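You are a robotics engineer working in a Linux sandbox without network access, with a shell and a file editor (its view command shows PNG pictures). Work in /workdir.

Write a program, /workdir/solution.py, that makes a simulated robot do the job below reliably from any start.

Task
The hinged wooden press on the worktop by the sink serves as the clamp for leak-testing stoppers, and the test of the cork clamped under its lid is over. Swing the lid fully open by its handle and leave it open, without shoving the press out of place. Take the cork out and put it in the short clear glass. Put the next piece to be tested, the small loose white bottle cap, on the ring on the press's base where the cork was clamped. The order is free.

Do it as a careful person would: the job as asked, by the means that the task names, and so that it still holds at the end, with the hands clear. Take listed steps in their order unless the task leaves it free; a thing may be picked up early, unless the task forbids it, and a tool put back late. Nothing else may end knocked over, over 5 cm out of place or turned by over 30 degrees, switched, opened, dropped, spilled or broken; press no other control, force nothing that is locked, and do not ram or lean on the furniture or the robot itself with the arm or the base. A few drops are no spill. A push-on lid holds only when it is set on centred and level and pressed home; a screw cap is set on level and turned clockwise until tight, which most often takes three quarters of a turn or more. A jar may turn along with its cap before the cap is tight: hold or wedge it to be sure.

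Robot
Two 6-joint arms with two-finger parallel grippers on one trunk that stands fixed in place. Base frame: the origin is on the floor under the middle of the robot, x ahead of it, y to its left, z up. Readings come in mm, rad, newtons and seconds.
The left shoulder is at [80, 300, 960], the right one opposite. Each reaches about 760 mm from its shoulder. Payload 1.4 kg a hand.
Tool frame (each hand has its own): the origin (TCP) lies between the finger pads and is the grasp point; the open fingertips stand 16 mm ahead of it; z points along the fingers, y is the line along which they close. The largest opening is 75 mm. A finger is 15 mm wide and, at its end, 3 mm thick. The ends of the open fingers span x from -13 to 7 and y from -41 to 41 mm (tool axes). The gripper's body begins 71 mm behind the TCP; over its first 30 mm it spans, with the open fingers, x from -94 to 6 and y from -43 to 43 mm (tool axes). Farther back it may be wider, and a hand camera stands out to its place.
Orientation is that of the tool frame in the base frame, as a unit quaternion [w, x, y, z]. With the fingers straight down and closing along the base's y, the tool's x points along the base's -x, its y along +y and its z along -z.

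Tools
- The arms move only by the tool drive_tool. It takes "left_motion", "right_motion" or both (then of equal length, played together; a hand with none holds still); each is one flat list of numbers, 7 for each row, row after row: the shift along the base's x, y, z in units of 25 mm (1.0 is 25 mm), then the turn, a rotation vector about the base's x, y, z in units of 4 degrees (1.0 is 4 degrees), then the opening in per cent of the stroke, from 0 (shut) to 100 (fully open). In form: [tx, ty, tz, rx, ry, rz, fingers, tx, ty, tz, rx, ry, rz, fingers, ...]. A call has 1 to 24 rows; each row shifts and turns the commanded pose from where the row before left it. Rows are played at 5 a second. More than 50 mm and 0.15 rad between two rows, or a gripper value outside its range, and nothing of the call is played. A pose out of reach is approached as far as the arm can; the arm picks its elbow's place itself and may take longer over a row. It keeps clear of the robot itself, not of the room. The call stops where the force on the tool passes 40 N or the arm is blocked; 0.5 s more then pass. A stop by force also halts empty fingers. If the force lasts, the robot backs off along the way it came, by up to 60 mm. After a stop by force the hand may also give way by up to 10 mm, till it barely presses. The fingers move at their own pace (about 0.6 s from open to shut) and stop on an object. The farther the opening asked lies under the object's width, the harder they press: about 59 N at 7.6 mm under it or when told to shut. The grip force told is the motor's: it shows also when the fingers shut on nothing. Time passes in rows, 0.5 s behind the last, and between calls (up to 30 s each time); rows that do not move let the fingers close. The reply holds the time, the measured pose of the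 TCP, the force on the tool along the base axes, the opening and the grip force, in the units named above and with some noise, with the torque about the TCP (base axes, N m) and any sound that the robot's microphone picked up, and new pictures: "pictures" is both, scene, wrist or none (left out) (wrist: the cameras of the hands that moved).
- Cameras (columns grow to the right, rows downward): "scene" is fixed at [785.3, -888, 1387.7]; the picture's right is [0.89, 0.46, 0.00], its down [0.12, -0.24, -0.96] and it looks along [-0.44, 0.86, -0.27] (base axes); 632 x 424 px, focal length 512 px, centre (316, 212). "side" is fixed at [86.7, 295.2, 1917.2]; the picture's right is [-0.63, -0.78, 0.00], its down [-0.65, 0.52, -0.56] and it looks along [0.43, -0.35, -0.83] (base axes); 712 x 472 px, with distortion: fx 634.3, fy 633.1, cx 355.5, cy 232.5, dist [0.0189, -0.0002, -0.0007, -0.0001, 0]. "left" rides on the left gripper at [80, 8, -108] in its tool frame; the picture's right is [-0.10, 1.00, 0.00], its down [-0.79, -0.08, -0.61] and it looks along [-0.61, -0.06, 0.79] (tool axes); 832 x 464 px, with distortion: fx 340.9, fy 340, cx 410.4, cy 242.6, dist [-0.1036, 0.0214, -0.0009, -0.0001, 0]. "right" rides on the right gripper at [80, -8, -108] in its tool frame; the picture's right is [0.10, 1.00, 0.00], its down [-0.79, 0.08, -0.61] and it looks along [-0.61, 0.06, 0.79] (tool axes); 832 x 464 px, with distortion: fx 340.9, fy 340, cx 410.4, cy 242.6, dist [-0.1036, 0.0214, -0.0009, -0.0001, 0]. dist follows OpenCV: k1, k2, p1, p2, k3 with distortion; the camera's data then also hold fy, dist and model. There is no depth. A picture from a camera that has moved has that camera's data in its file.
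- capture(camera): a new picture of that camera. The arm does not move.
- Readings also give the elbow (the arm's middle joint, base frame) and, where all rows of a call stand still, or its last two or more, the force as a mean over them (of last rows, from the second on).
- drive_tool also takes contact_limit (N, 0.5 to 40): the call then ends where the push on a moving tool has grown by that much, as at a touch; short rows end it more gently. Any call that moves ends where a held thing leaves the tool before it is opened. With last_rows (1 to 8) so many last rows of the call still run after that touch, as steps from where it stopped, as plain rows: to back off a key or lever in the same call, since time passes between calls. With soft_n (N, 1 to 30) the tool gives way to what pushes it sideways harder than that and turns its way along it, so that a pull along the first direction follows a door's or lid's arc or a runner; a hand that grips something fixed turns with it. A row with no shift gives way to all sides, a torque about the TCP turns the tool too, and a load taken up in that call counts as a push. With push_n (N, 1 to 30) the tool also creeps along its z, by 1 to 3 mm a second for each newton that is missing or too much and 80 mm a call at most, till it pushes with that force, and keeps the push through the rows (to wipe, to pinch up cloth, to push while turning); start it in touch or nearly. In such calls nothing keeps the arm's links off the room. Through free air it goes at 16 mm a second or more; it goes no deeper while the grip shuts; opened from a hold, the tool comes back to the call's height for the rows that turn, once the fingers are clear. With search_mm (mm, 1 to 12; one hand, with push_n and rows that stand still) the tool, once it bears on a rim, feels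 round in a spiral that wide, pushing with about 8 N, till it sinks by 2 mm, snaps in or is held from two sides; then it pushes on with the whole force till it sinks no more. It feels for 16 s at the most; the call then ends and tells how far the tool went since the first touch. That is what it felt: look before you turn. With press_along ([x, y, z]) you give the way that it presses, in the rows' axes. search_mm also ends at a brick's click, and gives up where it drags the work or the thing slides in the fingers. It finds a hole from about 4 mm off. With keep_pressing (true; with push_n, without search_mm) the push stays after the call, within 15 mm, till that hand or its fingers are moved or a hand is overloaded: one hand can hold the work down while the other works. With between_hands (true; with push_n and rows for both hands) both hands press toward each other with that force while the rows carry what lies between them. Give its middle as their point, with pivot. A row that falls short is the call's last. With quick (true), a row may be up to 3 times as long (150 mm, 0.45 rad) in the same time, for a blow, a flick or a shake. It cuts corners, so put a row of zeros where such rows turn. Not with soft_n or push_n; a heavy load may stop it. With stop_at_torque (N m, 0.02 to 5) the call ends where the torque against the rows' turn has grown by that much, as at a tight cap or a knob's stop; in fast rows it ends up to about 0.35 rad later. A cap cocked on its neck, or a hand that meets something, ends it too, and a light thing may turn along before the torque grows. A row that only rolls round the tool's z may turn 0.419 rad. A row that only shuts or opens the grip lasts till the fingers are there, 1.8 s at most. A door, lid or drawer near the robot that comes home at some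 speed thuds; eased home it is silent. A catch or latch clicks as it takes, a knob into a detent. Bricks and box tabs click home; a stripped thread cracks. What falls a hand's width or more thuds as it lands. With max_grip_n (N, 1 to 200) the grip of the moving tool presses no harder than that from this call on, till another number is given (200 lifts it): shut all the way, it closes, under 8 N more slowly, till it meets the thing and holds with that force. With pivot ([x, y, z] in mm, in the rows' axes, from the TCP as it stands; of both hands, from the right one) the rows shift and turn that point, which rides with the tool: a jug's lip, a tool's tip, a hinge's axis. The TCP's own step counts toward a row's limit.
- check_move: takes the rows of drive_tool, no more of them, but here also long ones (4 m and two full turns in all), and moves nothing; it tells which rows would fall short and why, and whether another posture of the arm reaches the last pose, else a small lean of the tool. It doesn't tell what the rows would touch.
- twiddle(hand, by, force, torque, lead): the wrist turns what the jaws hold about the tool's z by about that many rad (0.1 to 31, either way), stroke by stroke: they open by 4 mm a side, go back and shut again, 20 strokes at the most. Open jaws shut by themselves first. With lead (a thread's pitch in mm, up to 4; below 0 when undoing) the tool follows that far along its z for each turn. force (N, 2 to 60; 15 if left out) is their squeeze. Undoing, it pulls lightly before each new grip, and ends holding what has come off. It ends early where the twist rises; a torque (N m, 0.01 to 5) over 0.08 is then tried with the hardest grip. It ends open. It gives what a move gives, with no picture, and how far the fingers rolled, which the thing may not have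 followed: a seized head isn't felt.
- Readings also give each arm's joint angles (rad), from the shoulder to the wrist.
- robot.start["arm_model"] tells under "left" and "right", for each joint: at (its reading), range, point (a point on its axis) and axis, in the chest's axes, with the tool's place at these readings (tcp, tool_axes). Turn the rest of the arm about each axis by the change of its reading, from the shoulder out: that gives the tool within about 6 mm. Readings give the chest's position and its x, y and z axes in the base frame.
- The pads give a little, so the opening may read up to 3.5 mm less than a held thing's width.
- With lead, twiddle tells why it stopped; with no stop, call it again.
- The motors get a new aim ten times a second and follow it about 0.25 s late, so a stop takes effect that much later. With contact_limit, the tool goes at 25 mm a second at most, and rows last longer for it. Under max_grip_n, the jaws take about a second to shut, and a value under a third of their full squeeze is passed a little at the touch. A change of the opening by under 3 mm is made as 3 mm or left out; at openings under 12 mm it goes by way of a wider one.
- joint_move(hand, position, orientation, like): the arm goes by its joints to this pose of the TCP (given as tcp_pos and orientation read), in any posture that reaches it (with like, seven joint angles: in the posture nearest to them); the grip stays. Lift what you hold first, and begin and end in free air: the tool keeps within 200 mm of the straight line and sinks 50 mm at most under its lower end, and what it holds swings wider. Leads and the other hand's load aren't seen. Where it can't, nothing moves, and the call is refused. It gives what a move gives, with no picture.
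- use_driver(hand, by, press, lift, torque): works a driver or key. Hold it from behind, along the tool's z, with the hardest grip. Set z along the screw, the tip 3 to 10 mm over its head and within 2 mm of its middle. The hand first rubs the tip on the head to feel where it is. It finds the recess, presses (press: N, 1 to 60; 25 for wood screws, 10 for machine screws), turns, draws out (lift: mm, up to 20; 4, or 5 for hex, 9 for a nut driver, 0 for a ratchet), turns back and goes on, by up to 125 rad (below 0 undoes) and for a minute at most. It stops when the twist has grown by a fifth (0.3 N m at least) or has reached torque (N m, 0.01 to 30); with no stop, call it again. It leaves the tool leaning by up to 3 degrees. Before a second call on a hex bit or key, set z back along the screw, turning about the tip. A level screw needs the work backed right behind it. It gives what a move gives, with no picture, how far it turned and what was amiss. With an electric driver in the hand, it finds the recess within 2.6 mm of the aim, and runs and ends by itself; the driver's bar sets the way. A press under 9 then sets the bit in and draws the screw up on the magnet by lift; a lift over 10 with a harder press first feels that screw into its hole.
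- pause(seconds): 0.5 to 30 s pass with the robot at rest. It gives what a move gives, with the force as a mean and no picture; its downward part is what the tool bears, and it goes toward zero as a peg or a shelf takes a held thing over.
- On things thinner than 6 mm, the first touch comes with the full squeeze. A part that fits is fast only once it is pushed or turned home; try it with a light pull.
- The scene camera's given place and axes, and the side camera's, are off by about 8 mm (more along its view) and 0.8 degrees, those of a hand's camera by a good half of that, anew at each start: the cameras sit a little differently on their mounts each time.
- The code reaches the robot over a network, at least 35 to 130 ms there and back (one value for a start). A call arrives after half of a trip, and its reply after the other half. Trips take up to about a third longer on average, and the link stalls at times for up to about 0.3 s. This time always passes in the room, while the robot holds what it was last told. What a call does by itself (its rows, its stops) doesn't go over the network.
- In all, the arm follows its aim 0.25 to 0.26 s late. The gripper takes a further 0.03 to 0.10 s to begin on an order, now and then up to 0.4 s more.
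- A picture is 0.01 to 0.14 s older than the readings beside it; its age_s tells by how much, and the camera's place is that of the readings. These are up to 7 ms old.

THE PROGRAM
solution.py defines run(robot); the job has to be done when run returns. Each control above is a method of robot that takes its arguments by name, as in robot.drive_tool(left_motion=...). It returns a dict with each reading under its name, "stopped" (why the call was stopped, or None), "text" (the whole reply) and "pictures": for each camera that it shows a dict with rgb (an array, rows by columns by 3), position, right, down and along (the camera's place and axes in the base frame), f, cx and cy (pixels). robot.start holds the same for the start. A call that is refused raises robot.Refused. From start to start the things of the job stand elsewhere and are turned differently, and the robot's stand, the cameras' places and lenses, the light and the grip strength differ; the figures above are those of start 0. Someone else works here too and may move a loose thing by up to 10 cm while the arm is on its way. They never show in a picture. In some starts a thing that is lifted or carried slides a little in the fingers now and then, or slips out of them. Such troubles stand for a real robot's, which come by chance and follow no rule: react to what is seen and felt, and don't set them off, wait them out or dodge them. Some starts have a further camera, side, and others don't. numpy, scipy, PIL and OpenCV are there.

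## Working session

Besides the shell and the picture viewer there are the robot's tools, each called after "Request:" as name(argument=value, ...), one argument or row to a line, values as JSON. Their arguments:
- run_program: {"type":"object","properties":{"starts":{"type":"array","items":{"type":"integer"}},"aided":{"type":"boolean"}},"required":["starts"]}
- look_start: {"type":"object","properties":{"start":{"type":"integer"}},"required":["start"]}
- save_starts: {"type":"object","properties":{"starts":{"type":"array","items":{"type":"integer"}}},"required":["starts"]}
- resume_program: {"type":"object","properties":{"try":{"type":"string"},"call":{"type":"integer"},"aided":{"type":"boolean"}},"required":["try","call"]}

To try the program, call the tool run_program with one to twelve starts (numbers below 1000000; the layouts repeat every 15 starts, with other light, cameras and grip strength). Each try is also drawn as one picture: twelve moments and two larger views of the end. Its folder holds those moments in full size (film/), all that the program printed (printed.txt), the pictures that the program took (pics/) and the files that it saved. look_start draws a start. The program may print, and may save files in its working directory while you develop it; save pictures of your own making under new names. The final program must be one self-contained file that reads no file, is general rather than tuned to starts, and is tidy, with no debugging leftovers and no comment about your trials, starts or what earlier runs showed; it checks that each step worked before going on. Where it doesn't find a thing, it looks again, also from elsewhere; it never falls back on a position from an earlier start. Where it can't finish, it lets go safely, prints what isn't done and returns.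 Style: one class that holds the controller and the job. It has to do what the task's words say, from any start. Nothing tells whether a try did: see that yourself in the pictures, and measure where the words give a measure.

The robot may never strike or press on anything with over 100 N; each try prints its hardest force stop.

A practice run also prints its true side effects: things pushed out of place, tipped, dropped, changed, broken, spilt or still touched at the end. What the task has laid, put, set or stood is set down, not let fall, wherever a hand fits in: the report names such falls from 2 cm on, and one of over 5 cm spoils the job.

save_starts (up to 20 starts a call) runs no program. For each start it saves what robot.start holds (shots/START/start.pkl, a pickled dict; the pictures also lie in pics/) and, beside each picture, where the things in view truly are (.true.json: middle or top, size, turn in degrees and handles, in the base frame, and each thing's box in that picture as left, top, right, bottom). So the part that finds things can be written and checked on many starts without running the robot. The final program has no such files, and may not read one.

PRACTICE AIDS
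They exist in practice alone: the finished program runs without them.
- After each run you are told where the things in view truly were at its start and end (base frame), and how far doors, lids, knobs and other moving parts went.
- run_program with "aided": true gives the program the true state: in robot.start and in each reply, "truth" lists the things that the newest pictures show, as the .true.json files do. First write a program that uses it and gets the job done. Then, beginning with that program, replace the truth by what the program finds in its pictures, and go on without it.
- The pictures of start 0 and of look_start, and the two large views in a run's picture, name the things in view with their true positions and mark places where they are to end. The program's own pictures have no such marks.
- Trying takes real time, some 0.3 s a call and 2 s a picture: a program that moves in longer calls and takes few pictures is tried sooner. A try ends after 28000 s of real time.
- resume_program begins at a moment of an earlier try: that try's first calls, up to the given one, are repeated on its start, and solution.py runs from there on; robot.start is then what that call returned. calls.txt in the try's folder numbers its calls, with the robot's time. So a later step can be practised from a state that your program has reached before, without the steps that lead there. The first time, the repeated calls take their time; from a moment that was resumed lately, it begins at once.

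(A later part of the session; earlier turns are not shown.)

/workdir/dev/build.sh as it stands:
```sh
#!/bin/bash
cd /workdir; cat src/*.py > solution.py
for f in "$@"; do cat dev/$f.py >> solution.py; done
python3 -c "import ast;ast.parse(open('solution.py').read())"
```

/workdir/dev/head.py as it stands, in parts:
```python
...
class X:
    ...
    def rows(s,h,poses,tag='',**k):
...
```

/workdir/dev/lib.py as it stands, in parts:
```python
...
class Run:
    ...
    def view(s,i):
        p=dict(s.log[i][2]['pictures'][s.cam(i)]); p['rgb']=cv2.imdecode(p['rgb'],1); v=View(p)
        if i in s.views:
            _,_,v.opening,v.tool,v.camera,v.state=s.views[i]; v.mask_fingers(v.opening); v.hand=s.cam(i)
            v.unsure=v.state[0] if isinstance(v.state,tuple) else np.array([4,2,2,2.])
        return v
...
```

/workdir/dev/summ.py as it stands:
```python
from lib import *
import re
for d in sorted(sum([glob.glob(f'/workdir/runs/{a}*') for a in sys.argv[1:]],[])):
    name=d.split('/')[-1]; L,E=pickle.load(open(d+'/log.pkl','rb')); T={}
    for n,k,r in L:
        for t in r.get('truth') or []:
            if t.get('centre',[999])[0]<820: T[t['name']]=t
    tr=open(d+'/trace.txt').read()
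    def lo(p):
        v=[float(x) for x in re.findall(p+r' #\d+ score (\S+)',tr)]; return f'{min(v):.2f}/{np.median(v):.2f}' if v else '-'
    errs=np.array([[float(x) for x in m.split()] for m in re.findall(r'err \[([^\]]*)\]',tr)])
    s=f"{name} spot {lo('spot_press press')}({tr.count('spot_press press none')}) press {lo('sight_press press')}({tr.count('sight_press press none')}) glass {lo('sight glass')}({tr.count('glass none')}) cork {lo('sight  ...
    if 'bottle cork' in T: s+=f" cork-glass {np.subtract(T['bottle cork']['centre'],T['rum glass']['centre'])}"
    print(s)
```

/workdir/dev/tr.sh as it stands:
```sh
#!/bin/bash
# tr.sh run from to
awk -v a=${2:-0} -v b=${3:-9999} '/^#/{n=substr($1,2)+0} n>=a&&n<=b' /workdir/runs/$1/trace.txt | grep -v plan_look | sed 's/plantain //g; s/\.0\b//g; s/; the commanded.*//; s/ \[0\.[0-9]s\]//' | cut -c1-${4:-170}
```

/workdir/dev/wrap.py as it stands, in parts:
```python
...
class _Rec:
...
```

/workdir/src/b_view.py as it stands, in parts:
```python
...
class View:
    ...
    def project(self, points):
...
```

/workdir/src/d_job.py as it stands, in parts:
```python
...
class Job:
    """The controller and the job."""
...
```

```bash
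cd /workdir/dev; ls ../runs/014_start101/film ../runs/014_start101/pics | head -70; python3 summ.py 014; cat mont.py
cat > endglass.py <<'E'
# crops of the last look at the glass of each run
from lib import *
ims=[]
for d in sorted(sum([glob.glob(f'/workdir/runs/{a}*') for a in sys.argv[1:]],[])):
    R=Run(d.split('/')[-1])
    j,kind,extra,f,c,sc=[e for e in R.ev if e[1]=='glass'][-1]
    v=R.view(j); v.camera=c; u,w=np.int32(v.project(f[:3,3]))
    im=cv2.copyMakeBorder(np.ascontiguousarray((255*(v.rgb[...,::-1]/255)**.8).astype(np.uint8)),100,100,100,100,0)[w:w+200,u:u+200]
    im=cv2.resize(im,(260,260)); cv2.putText(im,d.split('/')[-1],(3,15),0,.5,(0,255,255),1); ims.append(im)
while len(ims)%4: ims.append(ims[0]*0)
cv2.imwrite('m1.png',np.vstack([np.hstack(ims[i:i+4]) for i in range(0,len(ims),4)]))
E
python3 endglass.py 014
```

```text
../runs/014_start101/film:
00_0s.png
01_6s.png
02_20s.png
03_25s.png
04_38s.png
05_58s.png
06_71s.png
07_83s.png
08_95s.png
09_101s.png
10_113s.png
11_126s.png

../runs/014_start101/pics:
000_left.json
000_left.png
000_right.json
000_right.png
000_scene.json
000_scene.png
000_side.json
000_side.png
004_scene.json
004_scene.png
005_side.json
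005_side.png
006_left.json
006_left.png
007_right.json
007_right.png
011_left.json
011_left.png
013_left.json
013_left.png
016_left.json
016_left.png
028_left.json
028_left.png
030_left.json
030_left.png
033_left.json
033_left.png
035_left.json
035_left.png
037_left.json
037_left.png
042_left.json
042_left.png
052_left.json
052_left.png
054_left.json
054_left.png
056_left.json
056_left.png
067_left.json
067_left.png
071_right.json
071_right.png
073_right.json
073_right.png
075_right.json
075_right.png
078_right.json
078_right.png
085_right.json
085_right.png
088_right.json
088_right.png
090_right.json
014_start100 spot 0.77/0.79(0) press 0.57/0.75(0) glass 0.67/0.73(0) cork 0.87/0.92(0) cap 0.77/0.83(1) hold 0.79/0.92 errz -4.3,2.5
014_start101 spot 0.65/0.69(0) press 0.59/0.71(0) glass 0.73/0.77(0) cork 0.84/0.89(0) cap 0.71/0.84(1) hold 0.81/0.86 errz -13.6,2.3
014_start102 spot 0.69/0.71(0) press 0.60/0.73(0) glass 0.74/0.83(0) cork 0.88/0.91(0) cap 0.66/0.73(1) hold 0.89/0.91 errz -5.0,3.7
014_start103 spot 0.73/0.77(0) press 0.60/0.70(0) glass 0.77/0.81(0) cork 0.90/0.91(0) cap 0.70/0.88(1) hold 0.86/0.93 errz -4.8,4.0
014_start104 spot 0.77/0.80(0) press 0.63/0.69(0) glass 0.67/0.74(2) cork 0.80/0.90(0) cap 0.70/0.73(1) hold 0.92/0.94 errz -5.0,4.0
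014_start105 spot 0.79/0.80(0) press 0.65/0.73(0) glass 0.71/0.76(0) cork 0.85/0.91(0) cap 0.77/0.83(1) hold 0.78/0.88 errz -7.1,6.7
014_start106 spot 0.74/0.79(0) press 0.63/0.73(0) glass 0.75/0.79(0) cork 0.91/0.92(0) cap 0.68/0.75(1) hold 0.76/0.92 errz -5.3,2.5
014_start107 spot 0.81/0.82(0) press 0.65/0.73(0) glass 0.61/0.75(0) cork 0.70/0.85(0) cap 0.75/0.81(1) hold 0.79/0.90 errz -11.1,2.0
014_start108 spot 0.79/0.80(0) press 0.65/0.73(0) glass 0.70/0.76(0) cork 0.80/0.84(0) cap 0.78/0.83(1) hold 0.83/0.92 errz -4.9,2.0
014_start109 spot 0.73/0.77(0) press 0.63/0.72(0) glass 0.71/0.77(0) cork 0.83/0.90(0) cap 0.71/0.76(1) hold 0.81/0.90 errz -12.9,5.3
014_start110 spot 0.75/0.79(0) press 0.66/0.74(0) glass 0.68/0.74(0) cork 0.86/0.91(0) cap 0.74/0.78(1) hold 0.77/0.90 errz -6.1,3.3
014_start111 spot 0.71/0.72(0) press 0.64/0.69(0) glass 0.64/0.72(2) cork 0.87/0.92(0) cap 0.74/0.81(1) hold 0.84/0.89 errz -12.0,3.4
import sys, cv2, numpy as np
def mont(files,out,cols=3,w=640):
    ims=[]
    for f in files:
        im=cv2.imread(f) if isinstance(f,str) else f
        if im is None: im=np.zeros((100,150,3),np.uint8)
        h=int(im.shape[0]*w/im.shape[1]); im=cv2.resize(im,(w,h),interpolation=cv2.INTER_AREA if w<im.shape[1] else cv2.INTER_CUBIC)
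        if isinstance(f,str): cv2.putText(im,f[-40:],(4,14),0,0.45,(0,255,255),1)
        ims.append(im)
    H=max(i.shape[0] for i in ims)
    ims=[np.pad(i,((0,H-i.shape[0]),(0,0),(0,0))) for i in ims]
    while len(ims)%cols: ims.append(np.zeros_like(ims[0]))
    cv2.imwrite(out,np.vstack([np.hstack(ims[i:i+cols]) for i in range(0,len(ims),cols)]))
if __name__=='__main__':
    mont(sys.argv[4:],sys.argv[1],int(sys.argv[2]),int(sys.argv[3]))
```

View /workdir/dev/m1.png

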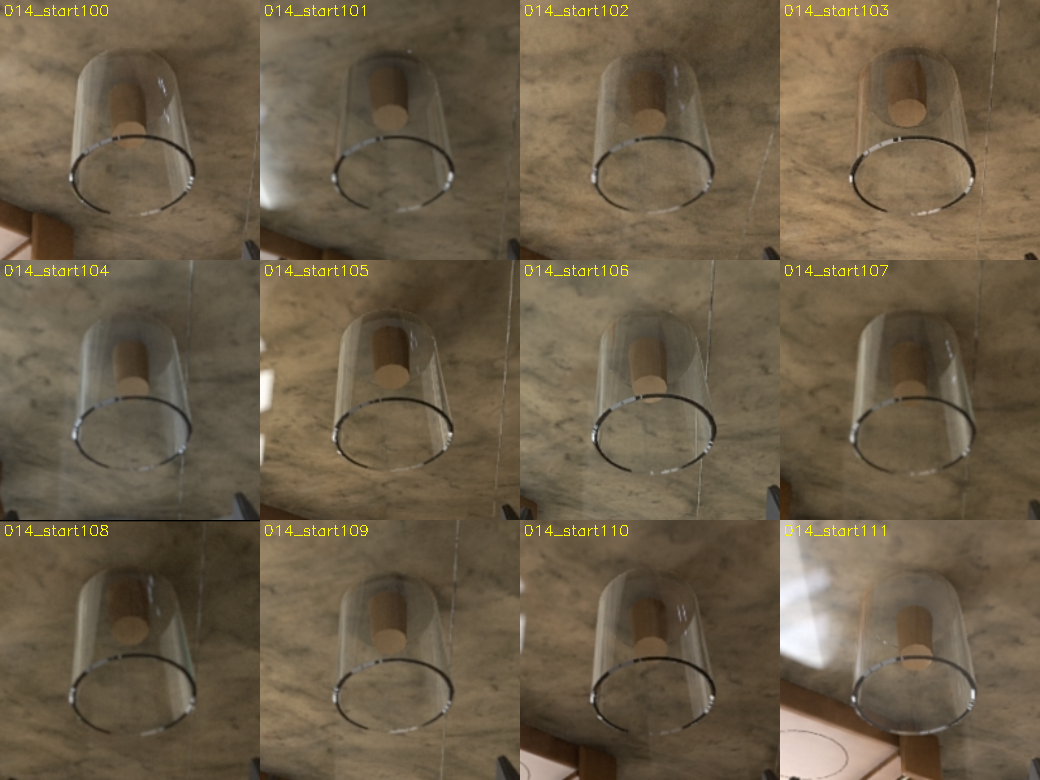

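View /workdir/runs/014_start110/film.png

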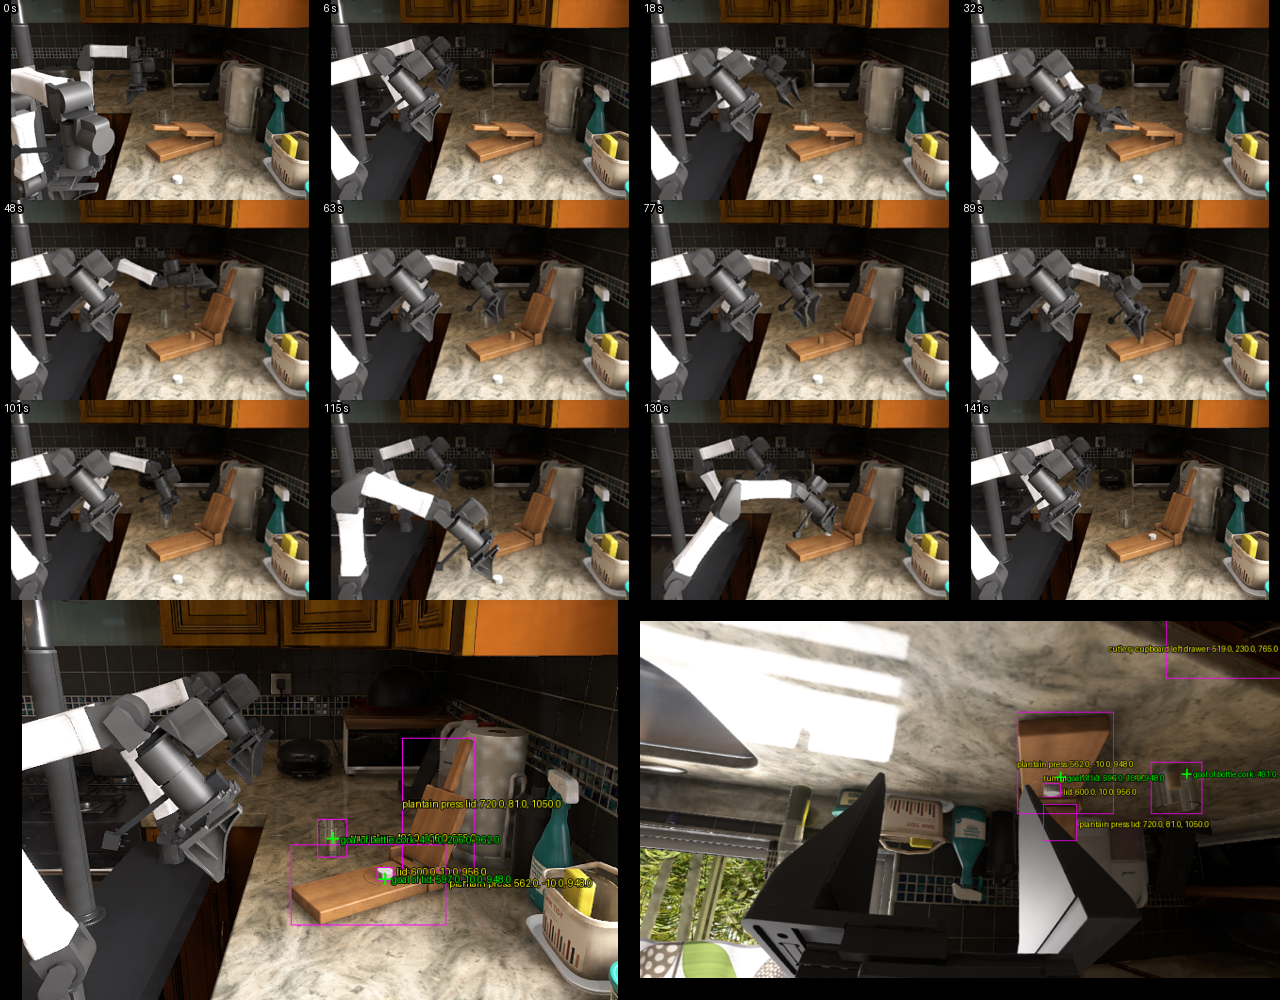

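```bash
cd /workdir/dev; cat > drop.py <<'E'


# ---- development: make the load fall once ----
_hand_on = _Rec.__getattr__
_init = Job.__init__
def _init2(self, robot):
    robot.job = self
    robot.rng = np.random.default_rng(int(abs(robot.start['pictures']['scene']['position'][0] * 100)))
    robot.victim = ('cork', 'cap')[robot.rng.integers(2)]
    robot.left = robot.rng.integers(0, 3)
    _init(self, robot)
Job.__init__ = _init2
def _dropping(s, n):
    f = _hand_on(s, n)
    if n != 'drive_tool': return f
    def g(**k):
        hold = s.job.hold
        if hold and hold.thing.name == s.victim:
            s.left -= 1
            if s.left == -1:
                key = hold.hand + '_motion'; rows = k[key]; cut = s.rng.integers(1, len(rows) // 7 + 1)
                f(**{key: rows[:7 * cut] + [0] * 6 + [55]})
                r = dict(f(**{key: [0] * 7})); r['stopped'] = 'forced drop'
                print('DROP', s.victim, r[hold.hand + '_tcp_pos'])
                return r
        return f(**k)
    return g
_Rec.__getattr__ = _dropping
E
cd ..; dev/build.sh wrap drop; grep -h "sight_hold" runs/014*/trace.txt | sed 's/.*sight_hold //; s/ at .*in tool/ /' | awk '{printf "%s | ", $0; if (NR%3==0) print ""}' | sed 's/score//g; s/seen [0-9.]*//g; s/\[0\.[0-9]s\]//g; s/  */ /g' | cut -c1-200
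```

```text
cork #37 0.92 [ 0.4 -0.1 16.2] axis [-7.3 0. -6.8] | cork #39 0.94 [ 0.3 -0.1 16.2] axis [-7.3 0. -6.9] | cork #41 0.79 [ 0.3 -0.2 16.4] axis [-7.3 -0. -6.8] | 
cap #62 0.96 [ 0.9 -0.3 13.6] axis [-7. -0. -7.2] | cap #64 0.92 [ 0.4 -0.4 14.1] axis [-7. -0. -7.1] | cap #66 0.91 [ 0.4 -0.4 14. ] axis [-7. -0.1 -7.1] | 
cork #41 0.94 [ 2.5 -0.1 14.5] axis [-7.2 0.1 -7. ] | cork #43 0.88 [ 2.6 -0.1 14.3] axis [-7.2 0.1 -7. ] | cork #45 0.86 [ 2.1 -0.4 13.5] axis [-7.9 -0.2 -6.1] | 
cap #69 0.81 [-3.2 -0.3 15.3] axis [-6.8 -0.2 -7.3] | cap #71 0.87 [-3.9 0. 16.1] axis [-6.9 -0.2 -7.3] | cap #73 0.84 [-3.5 0.1 15.5] axis [-6.9 -0.1 -7.2] | 
cork #44 0.93 [ 7.1 0.1 16.4] axis [-6.6 0.2 -7.5] | cork #46 0.92 [ 7.1 0. 16.3] axis [-6.6 0.1 -7.5] | cork #48 0.89 [ 9.1 0.2 13.7] axis [-6.7 0.2 -7.5] | 
cap #69 0.94 [ 4. -0.3 11.5] axis [-7.3 0. -6.8] | cap #71 0.90 [ 3.4 -0.3 12.1] axis [-7.4 -0.1 -6.8] | cap #73 0.90 [ 3.1 -0.4 12.4] axis [-7.3 -0.1 -6.8] | 
cork #36 0.91 [ 9. 0.1 18.7] axis [-7.4 -0. -6.7] | cork #38 0.94 [ 9. 0.1 18.7] axis [-7.4 -0. -6.7] | cork #40 0.86 [11.6 0.4 15.2] axis [-7.5 -0. -6.7] | 
cap #61 0.94 [ 3.4 0. 14.4] axis [-7.3 -0.1 -6.9] | cap #63 0.96 [ 3.3 0. 14.6] axis [-7.3 -0. -6.9] | cap #65 0.92 [ 3.2 -0.5 14.7] axis [-7.3 -0. -6.9] | 
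cork #39 0.96 [ 3.2 0.1 12.8] axis [-7. 0. -7.2] | cork #41 0.93 [ 3.3 0.1 12.6] axis [-6.9 0.1 -7.2] | cork #43 0.92 [ 3.3 0.1 12.6] axis [-6.9 0. -7.2] | 
cap #66 0.95 [ 1.7 -0. 14.7] axis [-6.8 -0.1 -7.3] | cap #68 0.93 [ 1.5 -0. 14.9] axis [-6.8 -0.1 -7.3] | cap #70 0.94 [ 1.6 0. 14.6] axis [-6.8 -0.1 -7.3] | 
cork #36 0.89 [ 7.2 0.1 15.6] axis [-7.9 0.1 -6.1] | cork #38 0.88 [ 7.3 0.2 15.5] axis [-7.9 0.2 -6.1] | cork #40 0.78 [ 9.4 0.2 12.9] axis [-7.9 0.2 -6.1] | 
cap #62 0.90 [ 1.5 -0.3 18.6] axis [-7. -0.1 -7.1] | cap #64 0.87 [ 1.2 -0.1 19. ] axis [-7. -0.1 -7.1] | cap #66 0.86 [ 1.1 -0.1 19.1] axis [-7.1 -0.2 -7.1] | 
cork #40 0.92 [ 8. -0.2 22. ] axis [-7. 0.1 -7.1] | cork #42 0.92 [ 8. -0.1 22.1] axis [-7.1 0.1 -7.1] | cork #44 0.76 [ 7.9 -0.1 22.2] axis [-7.1 0.1 -7.1] | 
cap #65 0.90 [ 1.9 0.1 11.1] axis [-6.8 -0.1 -7.3] | cap #67 0.96 [ 1.1 -0.2 12.1] axis [-6.8 -0.1 -7.3] | cap #69 0.95 [ 1. -0.2 12.2] axis [-6.8 -0.1 -7.4] | 
cork #41 0.86 [ 4.4 0. 17.4] axis [-7.3 -0. -6.8] | cork #43 0.89 [ 4.4 -0.1 17.6] axis [-7.3 -0.2 -6.8] | cork #45 0.79 [ 6. 0.2 15.7] axis [-7.3 -0. -6.8] | 
cap #68 0.91 [ 3.1 0.1 13.4] axis [-7. -0. -7.2] | cap #70 0.90 [ 2.4 -0.1 14.2] axis [-7. -0.1 -7.1] | cap #72 0.95 [ 2.2 -0.2 14.5] axis [-7. -0. -7.2] | 
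cork #36 0.95 [ 5.6 -0.1 17.2] axis [-7.4 -0. -6.7] | cork #38 0.96 [ 5.6 -0.1 17.1] axis [-7.4 0. -6.7] | cork #40 0.83 [ 6.4 0. 14.5] axis [-8.1 -0.2 -5.8] | 
cap #61 0.92 [ 2.6 0.2 11.2] axis [-7.2 -0.2 -7. ] | cap #63 0.91 [ 2.1 0.1 11.6] axis [-7.2 -0.2 -6.9] | cap #65 0.92 [ 1.6 -0.1 12.3] axis [-7.2 -0.2 -7. ] | 
cork #39 0.86 [ 5.6 -0.2 17. ] axis [-7.3 -0. -6.8] | cork #41 0.86 [ 5.6 -0.2 17.1] axis [-7.4 0. -6.8] | cork #43 0.81 [ 8.1 0.3 13.8] axis [-7.3 0.1 -6.8] | 
cap #66 0.95 [ 4.2 -0. 13.7] axis [-7.1 -0. -7.1] | cap #68 0.93 [ 3.9 -0. 14. ] axis [-7.1 -0.1 -7.1] | cap #70 0.95 [ 4. -0. 13.8] axis [-7. -0. -7.1] | 
cork #49 0.85 [ 5.9 -0.2 18.7] axis [-6.8 0.1 -7.4] | cork #51 0.87 [ 5.6 -0.3 19.8] axis [-7. 0.1 -7.2] | cork #53 0.77 [ 7.3 -0.1 17.7] axis [-7.1 0.1 -7.1] | 
cap #74 0.93 [ 3. -0. 11.4] axis [-7. -0.2 -7.2] | cap #76 0.94 [ 3. -0. 11.4] axis [-7. -0.2 -7.2] | cap #78 0.93 [ 2.6 -0. 11.8] axis [-7. -0.2 -7.2] | 
cork #42 0.93 [ 3. 0.4 18.1] axis [-7.3 -0.1 -6.8] | cork #44 0.94 [ 2.9 0.3 18.3] axis [-7.3 -0.1 -6.8] | cork #46 0.88 [ 4.3 0.4 16.2] axis [-7.3 -0. -6.9] | 
cap #66 0.88 [-0.5 0.1 12.2] axis [-7.2 -0.1 -6.9] | cap #68 0.89 [-1.2 0. 13.2] axis [-7.2 -0.2 -6.9] | cap #70 0.84 [-0.9 -0.1 12.5] axis [-7.2 -0. -7. ] | 
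```

Request:
run_program(
  starts=[30,31,32,33,34,35,36,37],
  aided=true,
)

```text
start 30: the program ran to its end; ended at 119 s after 77 calls; force stops 0; side effects: none; picture: runs/015_start30/film.png
truly, at the start (base frame, mm): plantain press lid middle [591.0, 6.0, 994.0], turned to 14.5 degrees (shut 0.0, open 112.0); bottle cork middle [597.0, 10.0, 963.0], turned -90.0 degrees; rum glass middle [385.0, 236.0, 958.0], turned -137.0 degrees; lid middle [520.0, -250.0, 928.0], turned -90.0 degrees; ring on the plantain press top [597.0, 10.0, 948.0], turned 120.0 degrees; cutlery cupboard left drawer middle [519.0, 230.0, 765.0], slid to 0.0 (shut 0.0, open 420.0); plantain press middle [562.0, -11.0, 948.0], turned -60.0 degrees
truly, at the end (base frame, mm): plantain press lid middle [720.0, 81.0, 1050.0], turned to 112.0 degrees (shut 0.0, open 112.0); rum glass middle [385.0, 236.0, 958.0], turned -137.0 degrees; lid middle [596.0, 10.0, 956.0], turned -70.0 degrees; ring on the plantain press top [597.0, 10.0, 948.0], turned 120.0 degrees; cutlery cupboard left drawer middle [519.0, 230.0, 765.0], slid to 0.0 (shut 0.0, open 420.0); plantain press middle [562.0, -11.0, 948.0], turned -60.0 degrees; cutlery cupboard right drawer middle [519.0, -214.0, 765.0], slid to 0.0 (shut 0.0, open 420.0)
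truly, parts that move: plantain press lid turns from 0 (shut) to 112 (open) degrees: 14.5 at the start, 14.5 to 112 on the way, 112 at the end; cutlery cupboard left drawer slides from 0 (shut) to 420 (open) mm: 0 at the start, 0 to 0 on the way, 0 at the end; cutlery cupboard right drawer slides from 0 (shut) to 420 (open) mm: 0 at the start, 0 to 0 on the way, 0 at the end; spray bottle trigger turns from 0 (shut) to 20 (open) degrees: -0 at the start, -0 to -0 on the way, -0 at the end
DROP cork [595.3, 16.0, 971.5]
Setback: the left hand was stopped: forced drop
Done.
mount [84. 92.] time 119.3 calls 78

start 31: the program ran to its end; ended at 138 s after 91 calls; force stops 0; side effects: none; picture: runs/015_start31/film.png
truly, at the start (base frame, mm): plantain press lid middle [591.0, 6.0, 994.0], turned to 14.5 degrees (shut 0.0, open 112.0); bottle cork middle [597.0, 10.0, 963.0], turned -90.0 degrees; rum glass middle [495.0, 265.0, 958.0], turned -39.0 degrees; lid middle [520.0, -250.0, 928.0], turned -90.0 degrees; ring on the plantain press top [597.0, 10.0, 948.0], turned 120.0 degrees; cutlery cupboard left drawer middle [519.0, 230.0, 765.0], slid to 0.0 (shut 0.0, open 420.0); plantain press middle [562.0, -11.0, 948.0], turned -60.0 degrees
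truly, at the end (base frame, mm): plantain press lid middle [720.0, 81.0, 1050.0], turned to 112.0 degrees (shut 0.0, open 112.0); rum glass middle [495.0, 265.0, 958.0], turned -39.0 degrees; lid middle [598.0, 9.0, 956.0], turned -66.0 degrees; ring on the plantain press top [597.0, 10.0, 948.0], turned 120.0 degrees; plantain press middle [562.0, -11.0, 948.0], turned -60.0 degrees; cutlery cupboard left drawer middle [519.0, 230.0, 765.0], slid to 0.0 (shut 0.0, open 420.0); cutlery cupboard right drawer middle [519.0, -214.0, 765.0], slid to 0.0 (shut 0.0, open 420.0)
truly, parts that move: plantain press lid turns from 0 (shut) to 112 (open) degrees: 14.5 at the start, 14.5 to 112 on the way, 112 at the end; cutlery cupboard left drawer slides from 0 (shut) to 420 (open) mm: 0 at the start, 0 to 0 on the way, 0 at the end; cutlery cupboard right drawer slides from 0 (shut) to 420 (open) mm: 0 at the start, 0 to 0 on the way, 0 at the end; spray bottle trigger turns from 0 (shut) to 20 (open) degrees: -0 at the start, -0 to -0 on the way, -0 at the end
DROP cork [543.8, 22.4, 1047.8]
Setback: the cork slipped out of the fingers
Done.
mount [82. 93.] time 137.9 calls 92

start 32: the program ran to its end; ended at 160 s after 95 calls; force stops 0; side effects: none; picture: runs/015_start32/film.png
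truly, at the start (base frame, mm): plantain press lid middle [591.0, 6.0, 994.0], turned to 14.5 degrees (shut 0.0, open 112.0); bottle cork middle [597.0, 10.0, 963.0], turned -90.0 degrees; rum glass middle [531.0, 257.0, 958.0], turned -16.0 degrees; lid middle [520.0, -250.0, 928.0], turned -90.0 degrees; ring on the plantain press top [597.0, 10.0, 948.0], turned 120.0 degrees; cutlery cupboard left drawer middle [519.0, 230.0, 765.0], slid to 0.0 (shut 0.0, open 420.0); plantain press middle [562.0, -11.0, 948.0], turned -60.0 degrees
truly, at the end (base frame, mm): plantain press lid middle [720.0, 81.0, 1050.0], turned to 112.0 degrees (shut 0.0, open 112.0); rum glass middle [531.0, 257.0, 958.0], turned -16.0 degrees; lid middle [562.0, -54.0, 956.0], turned -71.0 degrees; ring on the plantain press top [597.0, 10.0, 948.0], turned 120.0 degrees; cutlery cupboard left drawer middle [519.0, 230.0, 765.0], slid to 0.0 (shut 0.0, open 420.0); plantain press middle [562.0, -10.0, 948.0], turned -60.0 degrees; cutlery cupboard right drawer middle [519.0, -214.0, 765.0], slid to 0.0 (shut 0.0, open 420.0)
truly, parts that move: plantain press lid turns from 0 (shut) to 112 (open) degrees: 14.5 at the start, 14.5 to 112 on the way, 112 at the end; cutlery cupboard left drawer slides from 0 (shut) to 420 (open) mm: 0 at the start, 0 to 0 on the way, 0 at the end; cutlery cupboard right drawer slides from 0 (shut) to 420 (open) mm: 0 at the start, 0 to 0 on the way, 0 at the end; spray bottle trigger turns from 0 (shut) to 20 (open) degrees: -0 at the start, -0 to -0 on the way, -0 at the end
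DROP cap [559.6, -61.9, 997.5]
Setback: the cap slipped out of the fingers
Setback: the cap is not where it was
Setback: the cap is not where it was
Setback: the cap is not where it was
Setback: the cap is not where it was
Setback: the cap is not where it was
Setback: the cap is not where it was
Not done: the cap is not on the ring
mount [91. 93.] time 160.1 calls 96

start 33: the program ran to its end; ended at 175 s after 99 calls; force stops 0; side effects: none; picture: runs/015_start33/film.png
truly, at the start (base frame, mm): plantain press lid middle [591.0, 6.0, 994.0], turned to 14.5 degrees (shut 0.0, open 112.0); bottle cork middle [597.0, 10.0, 963.0], turned -90.0 degrees; rum glass middle [379.0, 270.0, 958.0], turned -54.0 degrees; lid middle [520.0, -250.0, 928.0], turned -90.0 degrees; ring on the plantain press top [597.0, 10.0, 948.0], turned 120.0 degrees; cutlery cupboard left drawer middle [519.0, 230.0, 765.0], slid to 0.0 (shut 0.0, open 420.0); plantain press middle [562.0, -11.0, 948.0], turned -60.0 degrees
truly, at the end (base frame, mm): plantain press lid middle [720.0, 81.0, 1050.0], turned to 112.0 degrees (shut 0.0, open 112.0); bottle cork middle [367.0, 272.0, 944.0], turned -67.0 degrees; rum glass middle [379.0, 270.0, 958.0], turned -54.0 degrees; lid middle [571.0, -12.0, 956.0], turned -65.0 degrees; ring on the plantain press top [597.0, 10.0, 948.0], turned 120.0 degrees; plantain press middle [562.0, -11.0, 948.0], turned -60.0 degrees; cutlery cupboard right drawer middle [519.0, -214.0, 765.0], slid to 0.0 (shut 0.0, open 420.0); cutlery cupboard left drawer middle [519.0, 230.0, 765.0], slid to 0.0 (shut 0.0, open 420.0)
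truly, parts that move: plantain press lid turns from 0 (shut) to 112 (open) degrees: 14.5 at the start, 14.5 to 112 on the way, 112 at the end; cutlery cupboard left drawer slides from 0 (shut) to 420 (open) mm: 0 at the start, 0 to 0 on the way, 0 at the end; cutlery cupboard right drawer slides from 0 (shut) to 420 (open) mm: 0 at the start, 0 to 0 on the way, 0 at the end; spray bottle trigger turns from 0 (shut) to 20 (open) degrees: -0 at the start, -0 to -0 on the way, -0 at the end
DROP cap [566.5, -12.0, 1001.9]
Setback: the cap slipped out of the fingers
Setback: the cap is not where it was
Setback: the cap is not where it was
Setback: the cap is not where it was
Setback: the cap is not where it was
Setback: the cap is not where it was
Setback: the cap is not where it was
Not done: the cap is not on the ring
mount [89. 92.] time 174.8 calls 100

start 34: the program ran to its end; ended at 139 s after 91 calls; force stops 0; side effects: none; picture: runs/015_start34/film.png
truly, at the start (base frame, mm): plantain press lid middle [591.0, 6.0, 994.0], turned to 14.5 degrees (shut 0.0, open 112.0); bottle cork middle [597.0, 10.0, 963.0], turned -90.0 degrees; rum glass middle [427.0, 268.0, 958.0], turned -54.0 degrees; lid middle [520.0, -250.0, 928.0], turned -90.0 degrees; ring on the plantain press top [597.0, 10.0, 948.0], turned 120.0 degrees; cutlery cupboard left drawer middle [519.0, 230.0, 765.0], slid to 0.0 (shut 0.0, open 420.0); plantain press middle [562.0, -11.0, 948.0], turned -60.0 degrees
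truly, at the end (base frame, mm): plantain press lid middle [720.0, 81.0, 1050.0], turned to 112.0 degrees (shut 0.0, open 112.0); rum glass middle [427.0, 268.0, 958.0], turned -54.0 degrees; lid middle [598.0, 11.0, 956.0], turned -66.0 degrees; ring on the plantain press top [597.0, 10.0, 948.0], turned 120.0 degrees; plantain press middle [562.0, -11.0, 948.0], turned -60.0 degrees; cutlery cupboard left drawer middle [519.0, 230.0, 765.0], slid to 0.0 (shut 0.0, open 420.0)
truly, parts that move: plantain press lid turns from 0 (shut) to 112 (open) degrees: 14.5 at the start, 14.5 to 112 on the way, 112 at the end; cutlery cupboard left drawer slides from 0 (shut) to 420 (open) mm: 0 at the start, 0 to 0 on the way, 0 at the end; cutlery cupboard right drawer slides from 0 (shut) to 420 (open) mm: 0 at the start, 0 to 0 on the way, 0 at the end; spray bottle trigger turns from 0 (shut) to 20 (open) degrees: -0 at the start, -0 to -0 on the way, -0 at the end
DROP cap [523.0, -169.7, 1011.2]
Setback: the cap slipped out of the fingers
Done.
mount [89. 94.] time 139.1 calls 92

start 35: the program ran to its end; ended at 145 s after 85 calls; force stops 0; side effects: none; picture: runs/015_start35/film.png
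truly, at the start (base frame, mm): plantain press lid middle [591.0, 6.0, 994.0], turned to 14.5 degrees (shut 0.0, open 112.0); bottle cork middle [597.0, 10.0, 963.0], turned -90.0 degrees; rum glass middle [491.0, 206.0, 958.0], turned -81.0 degrees; lid middle [520.0, -250.0, 928.0], turned -90.0 degrees; ring on the plantain press top [597.0, 10.0, 948.0], turned 120.0 degrees; cutlery cupboard left drawer middle [519.0, 230.0, 765.0], slid to 0.0 (shut 0.0, open 420.0); plantain press middle [562.0, -11.0, 948.0], turned -60.0 degrees
truly, at the end (base frame, mm): plantain press lid middle [720.0, 81.0, 1050.0], turned to 112.0 degrees (shut 0.0, open 112.0); rum glass middle [491.0, 206.0, 958.0], turned -81.0 degrees; lid middle [597.0, 9.0, 956.0], turned -66.0 degrees; ring on the plantain press top [597.0, 10.0, 948.0], turned 120.0 degrees; plantain press middle [562.0, -11.0, 948.0], turned -60.0 degrees; cutlery cupboard left drawer middle [519.0, 230.0, 765.0], slid to 0.0 (shut 0.0, open 420.0)
truly, parts that move: plantain press lid turns from 0 (shut) to 112 (open) degrees: 14.5 at the start, 14.5 to 112 on the way, 112 at the end; cutlery cupboard left drawer slides from 0 (shut) to 420 (open) mm: 0 at the start, 0 to 0 on the way, 0 at the end; cutlery cupboard right drawer slides from 0 (shut) to 420 (open) mm: 0 at the start, 0 to 0 on the way, 0 at the end; spray bottle trigger turns from 0 (shut) to 20 (open) degrees: -0 at the start, -0 to -0 on the way, -0 at the end
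DROP cork [497.9, 206.0, 1038.1]
Setback: the cork slipped out of the fingers
Done.
mount [78. 94.] time 145.4 calls 86

start 36: the program ran to its end; ended at 153 s after 97 calls; force stops 0; side effects: none; picture: runs/015_start36/film.png
truly, at the start (base frame, mm): plantain press lid middle [591.0, 6.0, 994.0], turned to 14.5 degrees (shut 0.0, open 112.0); bottle cork middle [597.0, 10.0, 963.0], turned -90.0 degrees; rum glass middle [423.0, 195.0, 958.0], turned 72.0 degrees; lid middle [520.0, -250.0, 928.0], turned -90.0 degrees; ring on the plantain press top [597.0, 10.0, 948.0], turned 120.0 degrees; cutlery cupboard left drawer middle [519.0, 230.0, 765.0], slid to 0.0 (shut 0.0, open 420.0); plantain press middle [562.0, -11.0, 948.0], turned -60.0 degrees
truly, at the end (base frame, mm): plantain press lid middle [720.0, 81.0, 1050.0], turned to 112.0 degrees (shut 0.0, open 112.0); rum glass middle [423.0, 195.0, 958.0], turned 72.0 degrees; lid middle [599.0, 10.0, 956.0], turned -67.0 degrees; ring on the plantain press top [597.0, 10.0, 948.0], turned 120.0 degrees; plantain press middle [562.0, -10.0, 948.0], turned -60.0 degrees; cutlery cupboard left drawer middle [519.0, 230.0, 765.0], slid to 0.0 (shut 0.0, open 420.0); cutlery cupboard right drawer middle [519.0, -214.0, 765.0], slid to 0.0 (shut 0.0, open 420.0)
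truly, parts that move: plantain press lid turns from 0 (shut) to 112 (open) degrees: 14.5 at the start, 14.5 to 112 on the way, 112 at the end; cutlery cupboard left drawer slides from 0 (shut) to 420 (open) mm: 0 at the start, 0 to 0 on the way, 0 at the end; cutlery cupboard right drawer slides from 0 (shut) to 420 (open) mm: 0 at the start, 0 to 0 on the way, 0 at the end; spray bottle trigger turns from 0 (shut) to 20 (open) degrees: -0 at the start, -0 to -0 on the way, -0 at the end
Setback: the cork stands elsewhere
DROP cap [461.1, -255.0, 983.8]
Setback: the cap slipped out of the fingers
Done.
mount [89. 93.] time 153.1 calls 98

start 37: the program ran to its end; ended at 167 s after 100 calls; force stops 0; side effects: none; picture: runs/015_start37/film.png
truly, at the start (base frame, mm): plantain press lid middle [591.0, 6.0, 994.0], turned to 14.5 degrees (shut 0.0, open 112.0); bottle cork middle [597.0, 10.0, 963.0], turned -90.0 degrees; rum glass middle [492.0, 214.0, 958.0], turned 38.0 degrees; lid middle [520.0, -250.0, 928.0], turned -90.0 degrees; ring on the plantain press top [597.0, 10.0, 948.0], turned 120.0 degrees; cutlery cupboard left drawer middle [519.0, 230.0, 765.0], slid to 0.0 (shut 0.0, open 420.0); plantain press middle [562.0, -11.0, 948.0], turned -60.0 degrees
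truly, at the end (base frame, mm): plantain press lid middle [720.0, 81.0, 1050.0], turned to 112.0 degrees (shut 0.0, open 112.0); rum glass middle [493.0, 213.0, 958.0], turned 37.0 degrees; lid middle [573.0, -8.0, 956.0], turned -73.0 degrees; ring on the plantain press top [597.0, 10.0, 948.0], turned 120.0 degrees; plantain press middle [562.0, -11.0, 948.0], turned -60.0 degrees; cutlery cupboard left drawer middle [519.0, 230.0, 765.0], slid to 0.0 (shut 0.0, open 420.0); cutlery cupboard right drawer middle [519.0, -214.0, 765.0], slid to 0.0 (shut 0.0, open 420.0)
truly, parts that move: plantain press lid turns from 0 (shut) to 112 (open) degrees: 14.5 at the start, 14.5 to 112 on the way, 112 at the end; cutlery cupboard left drawer slides from 0 (shut) to 420 (open) mm: 0 at the start, 0 to 0 on the way, 0 at the end; cutlery cupboard right drawer slides from 0 (shut) to 420 (open) mm: 0 at the start, 0 to 0 on the way, 0 at the end; spray bottle trigger turns from 0 (shut) to 20 (open) degrees: -0 at the start, -0 to -0 on the way, -0 at the end
DROP cap [573.5, -6.8, 992.6]
Setback: the cap slipped out of the fingers
Setback: the cap is not where it was
Setback: the cap is not where it was
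Setback: the cap is not where it was
Setback: the cap is not where it was
Setback: the cap is not where it was
Setback: the cap is not where it was
Not done: the cap is not on the ring
mount [89. 94.] time 167.1 calls 101
```

```bash
cd /workdir/dev; ./tr.sh 015_start33 64 82 190; cat show.py
```

```text
#64 t110.9 right rows 2 pos [565, -13.6, 1000.5] F [-3.9, -3.1, -1.6] open 40.9 0.1  
#65 t113.9 right rows 1 pos [566.5, -12, 1001.9] F [-5.1, -2.5, -2.3] open 0 13.8  
#67 t117.4 right rows 6 pos [529, -32.5, 1035.6] F [3.6, 1.4, 1.2] open 0 13.6   err [ 1.2  0.9 -6.7]
#68 t119 right rows 4 pos [479.8, -60.6, 1057] F [-9.2, -5.3, -6.5] open 75 0  
#69 capture right {'lid': ([571, -12, 956], 0)}
    sight_press press #69 score 0.84 seen 0.70 at [675.3  63.8 920.7] up 1 yaw -150.3 lid 112 offs [ 1.5  0.3 -0.1 -0.4  0.4 -1.4]
    sight cap #69 score 0.90 seen 1.00 at [569.6  -2.  955.3] up 1 yaw -150.1
    plan_set_down left cost 0.17 goal [586.4  23.8 968.1] lean 43 head -28
    plan_pick left cost 0.08 goal [561.2   3.  966.2] lean 44 head -31
    plan_set_down right cost 0.50 goal [586.4  14.  968.3] lean 45 head 31
    plan_pick right cost 0.08 goal [561.1  -6.9 966.2] lean 44 head 30
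#70 t123.6 right rows 11 pos [301.2, -259.7, 1101.4] F [1.5, 1.9, 3.1] open 75 0.1  
#71 t127.2 left rows 14 pos [513, 36.4, 1010.5] F [-6.1, 3.7, -2.5] open 60 0.1  
#72 capture left 
    sight_press press #72 score 0.65 seen 0.69 at [689.7  48.3 919.6] up 1 yaw -150.3 lid 112 offs [ 0.6  0.5 -1.1 -1.5  1.   3.1]
    sight cap none
#73 t130.8 left rows 7 pos [471.6, 61.5, 1056.3] F [3.9, -2.1, 1.6] open 60 0.1   err [ 0.4  0.8 -4.4]
#74 t132 left rows 2 pos [468.2, 63.7, 1041.3] F [-5.1, 3.7, -3.2] open 75 0  
#75 capture left 
    sight_press press #75 score 0.65 seen 0.73 at [689.9  49.  919.2] up 1 yaw -150.2 lid 112 offs [ 0.6  0.4 -1.1 -1.5  1.   3.1]
    sight cap #75 score 0.88 seen 1.00 at [584.8 -19.6 954.6] up 1 yaw 144.7
    plan_set_down left cost 0.53 goal [600.8   8.1 967.3] lean 46 head -28
    plan_pick left cost 0.03 goal [576.1 -14.3 964.9] lean 48 head -31
    plan_set_down right cost 0.60 goal [600.8  -1.8 967.3] lean 46 head 29
    plan_pick right cost 0.02 goal [576.  -24.4 965.2] lean 46 head 28
#76 t135.6 left rows 4 pos [524.9, 23, 1005.4] F [-4.9, 2.6, -1.9] open 60 0  
#77 capture left 
    sight_press press #77 score 0.71 seen 0.68 at [689.6  47.9 920. ] up 1 yaw -150.2 lid 112 offs [ 0.6  0.4 -1.1 -1.5  1.   3.1]
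    sight cap none
#78 t138.8 left rows 7 pos [481.1, 50.3, 1050.1] F [3.4, -2.3, 1.1] open 60 0   err [ 0.6  0.9 -2.1]
#79 t140.3 left rows 3 pos [486.1, 46.8, 1042.6] F [-9.2, 5.1, -6.7] open 75 0  
#80 capture left 
    sight_press press #80 score 0.66 seen 0.69 at [688.5  49.2 918.9] up 1 yaw -150.2 lid 112 offs [ 0.6  0.4 -1.1 -1.4  1.   3.1]
    sight cap #80 score 0.88 seen 1.00 at [583.9 -19.1 954.6] up 1 yaw 146.9
    plan_set_down left cost 0.50 goal [599.5   8.4 966.9] lean 45 head -28
    plan_pick left cost 0.03 goal [575.3 -13.9 965.2] lean 46 head -31
    plan_set_down right cost 0.57 goal [599.4  -1.5 967. ] lean 46 head 29
    plan_pick right cost 0.02 goal [575.  -23.9 965.2] lean 46 head 28
#81 t143.9 left rows 3 pos [526.7, 22.6, 1008.1] F [4, -2.5, 4.1] open 60 0.1  
#82 capture left 
    sight_press press #82 score 0.71 seen 0.68 at [688.8  48.7 919.8] up 1 yaw -150.1 lid 112 offs [ 0.6  0.4 -1.1 -1.4  1.   3.1]
    sight cap none
from lib import *
ims=[]
for a in sys.argv[2:]:
    if ':' in a: r=Run(a.split(':')[0]); a=a.split(':')[1]
    ims+=[r.pic(i) for i in (r.caps if a=='' else [int(a)])]
c=int(sys.argv[1]); mont(ims,'m1.png',c,min(832,1900//c))
```

```bash
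cd /workdir/dev; python3 show.py 2 015_start33:69 72 75 77
```

```text
(no output)
```

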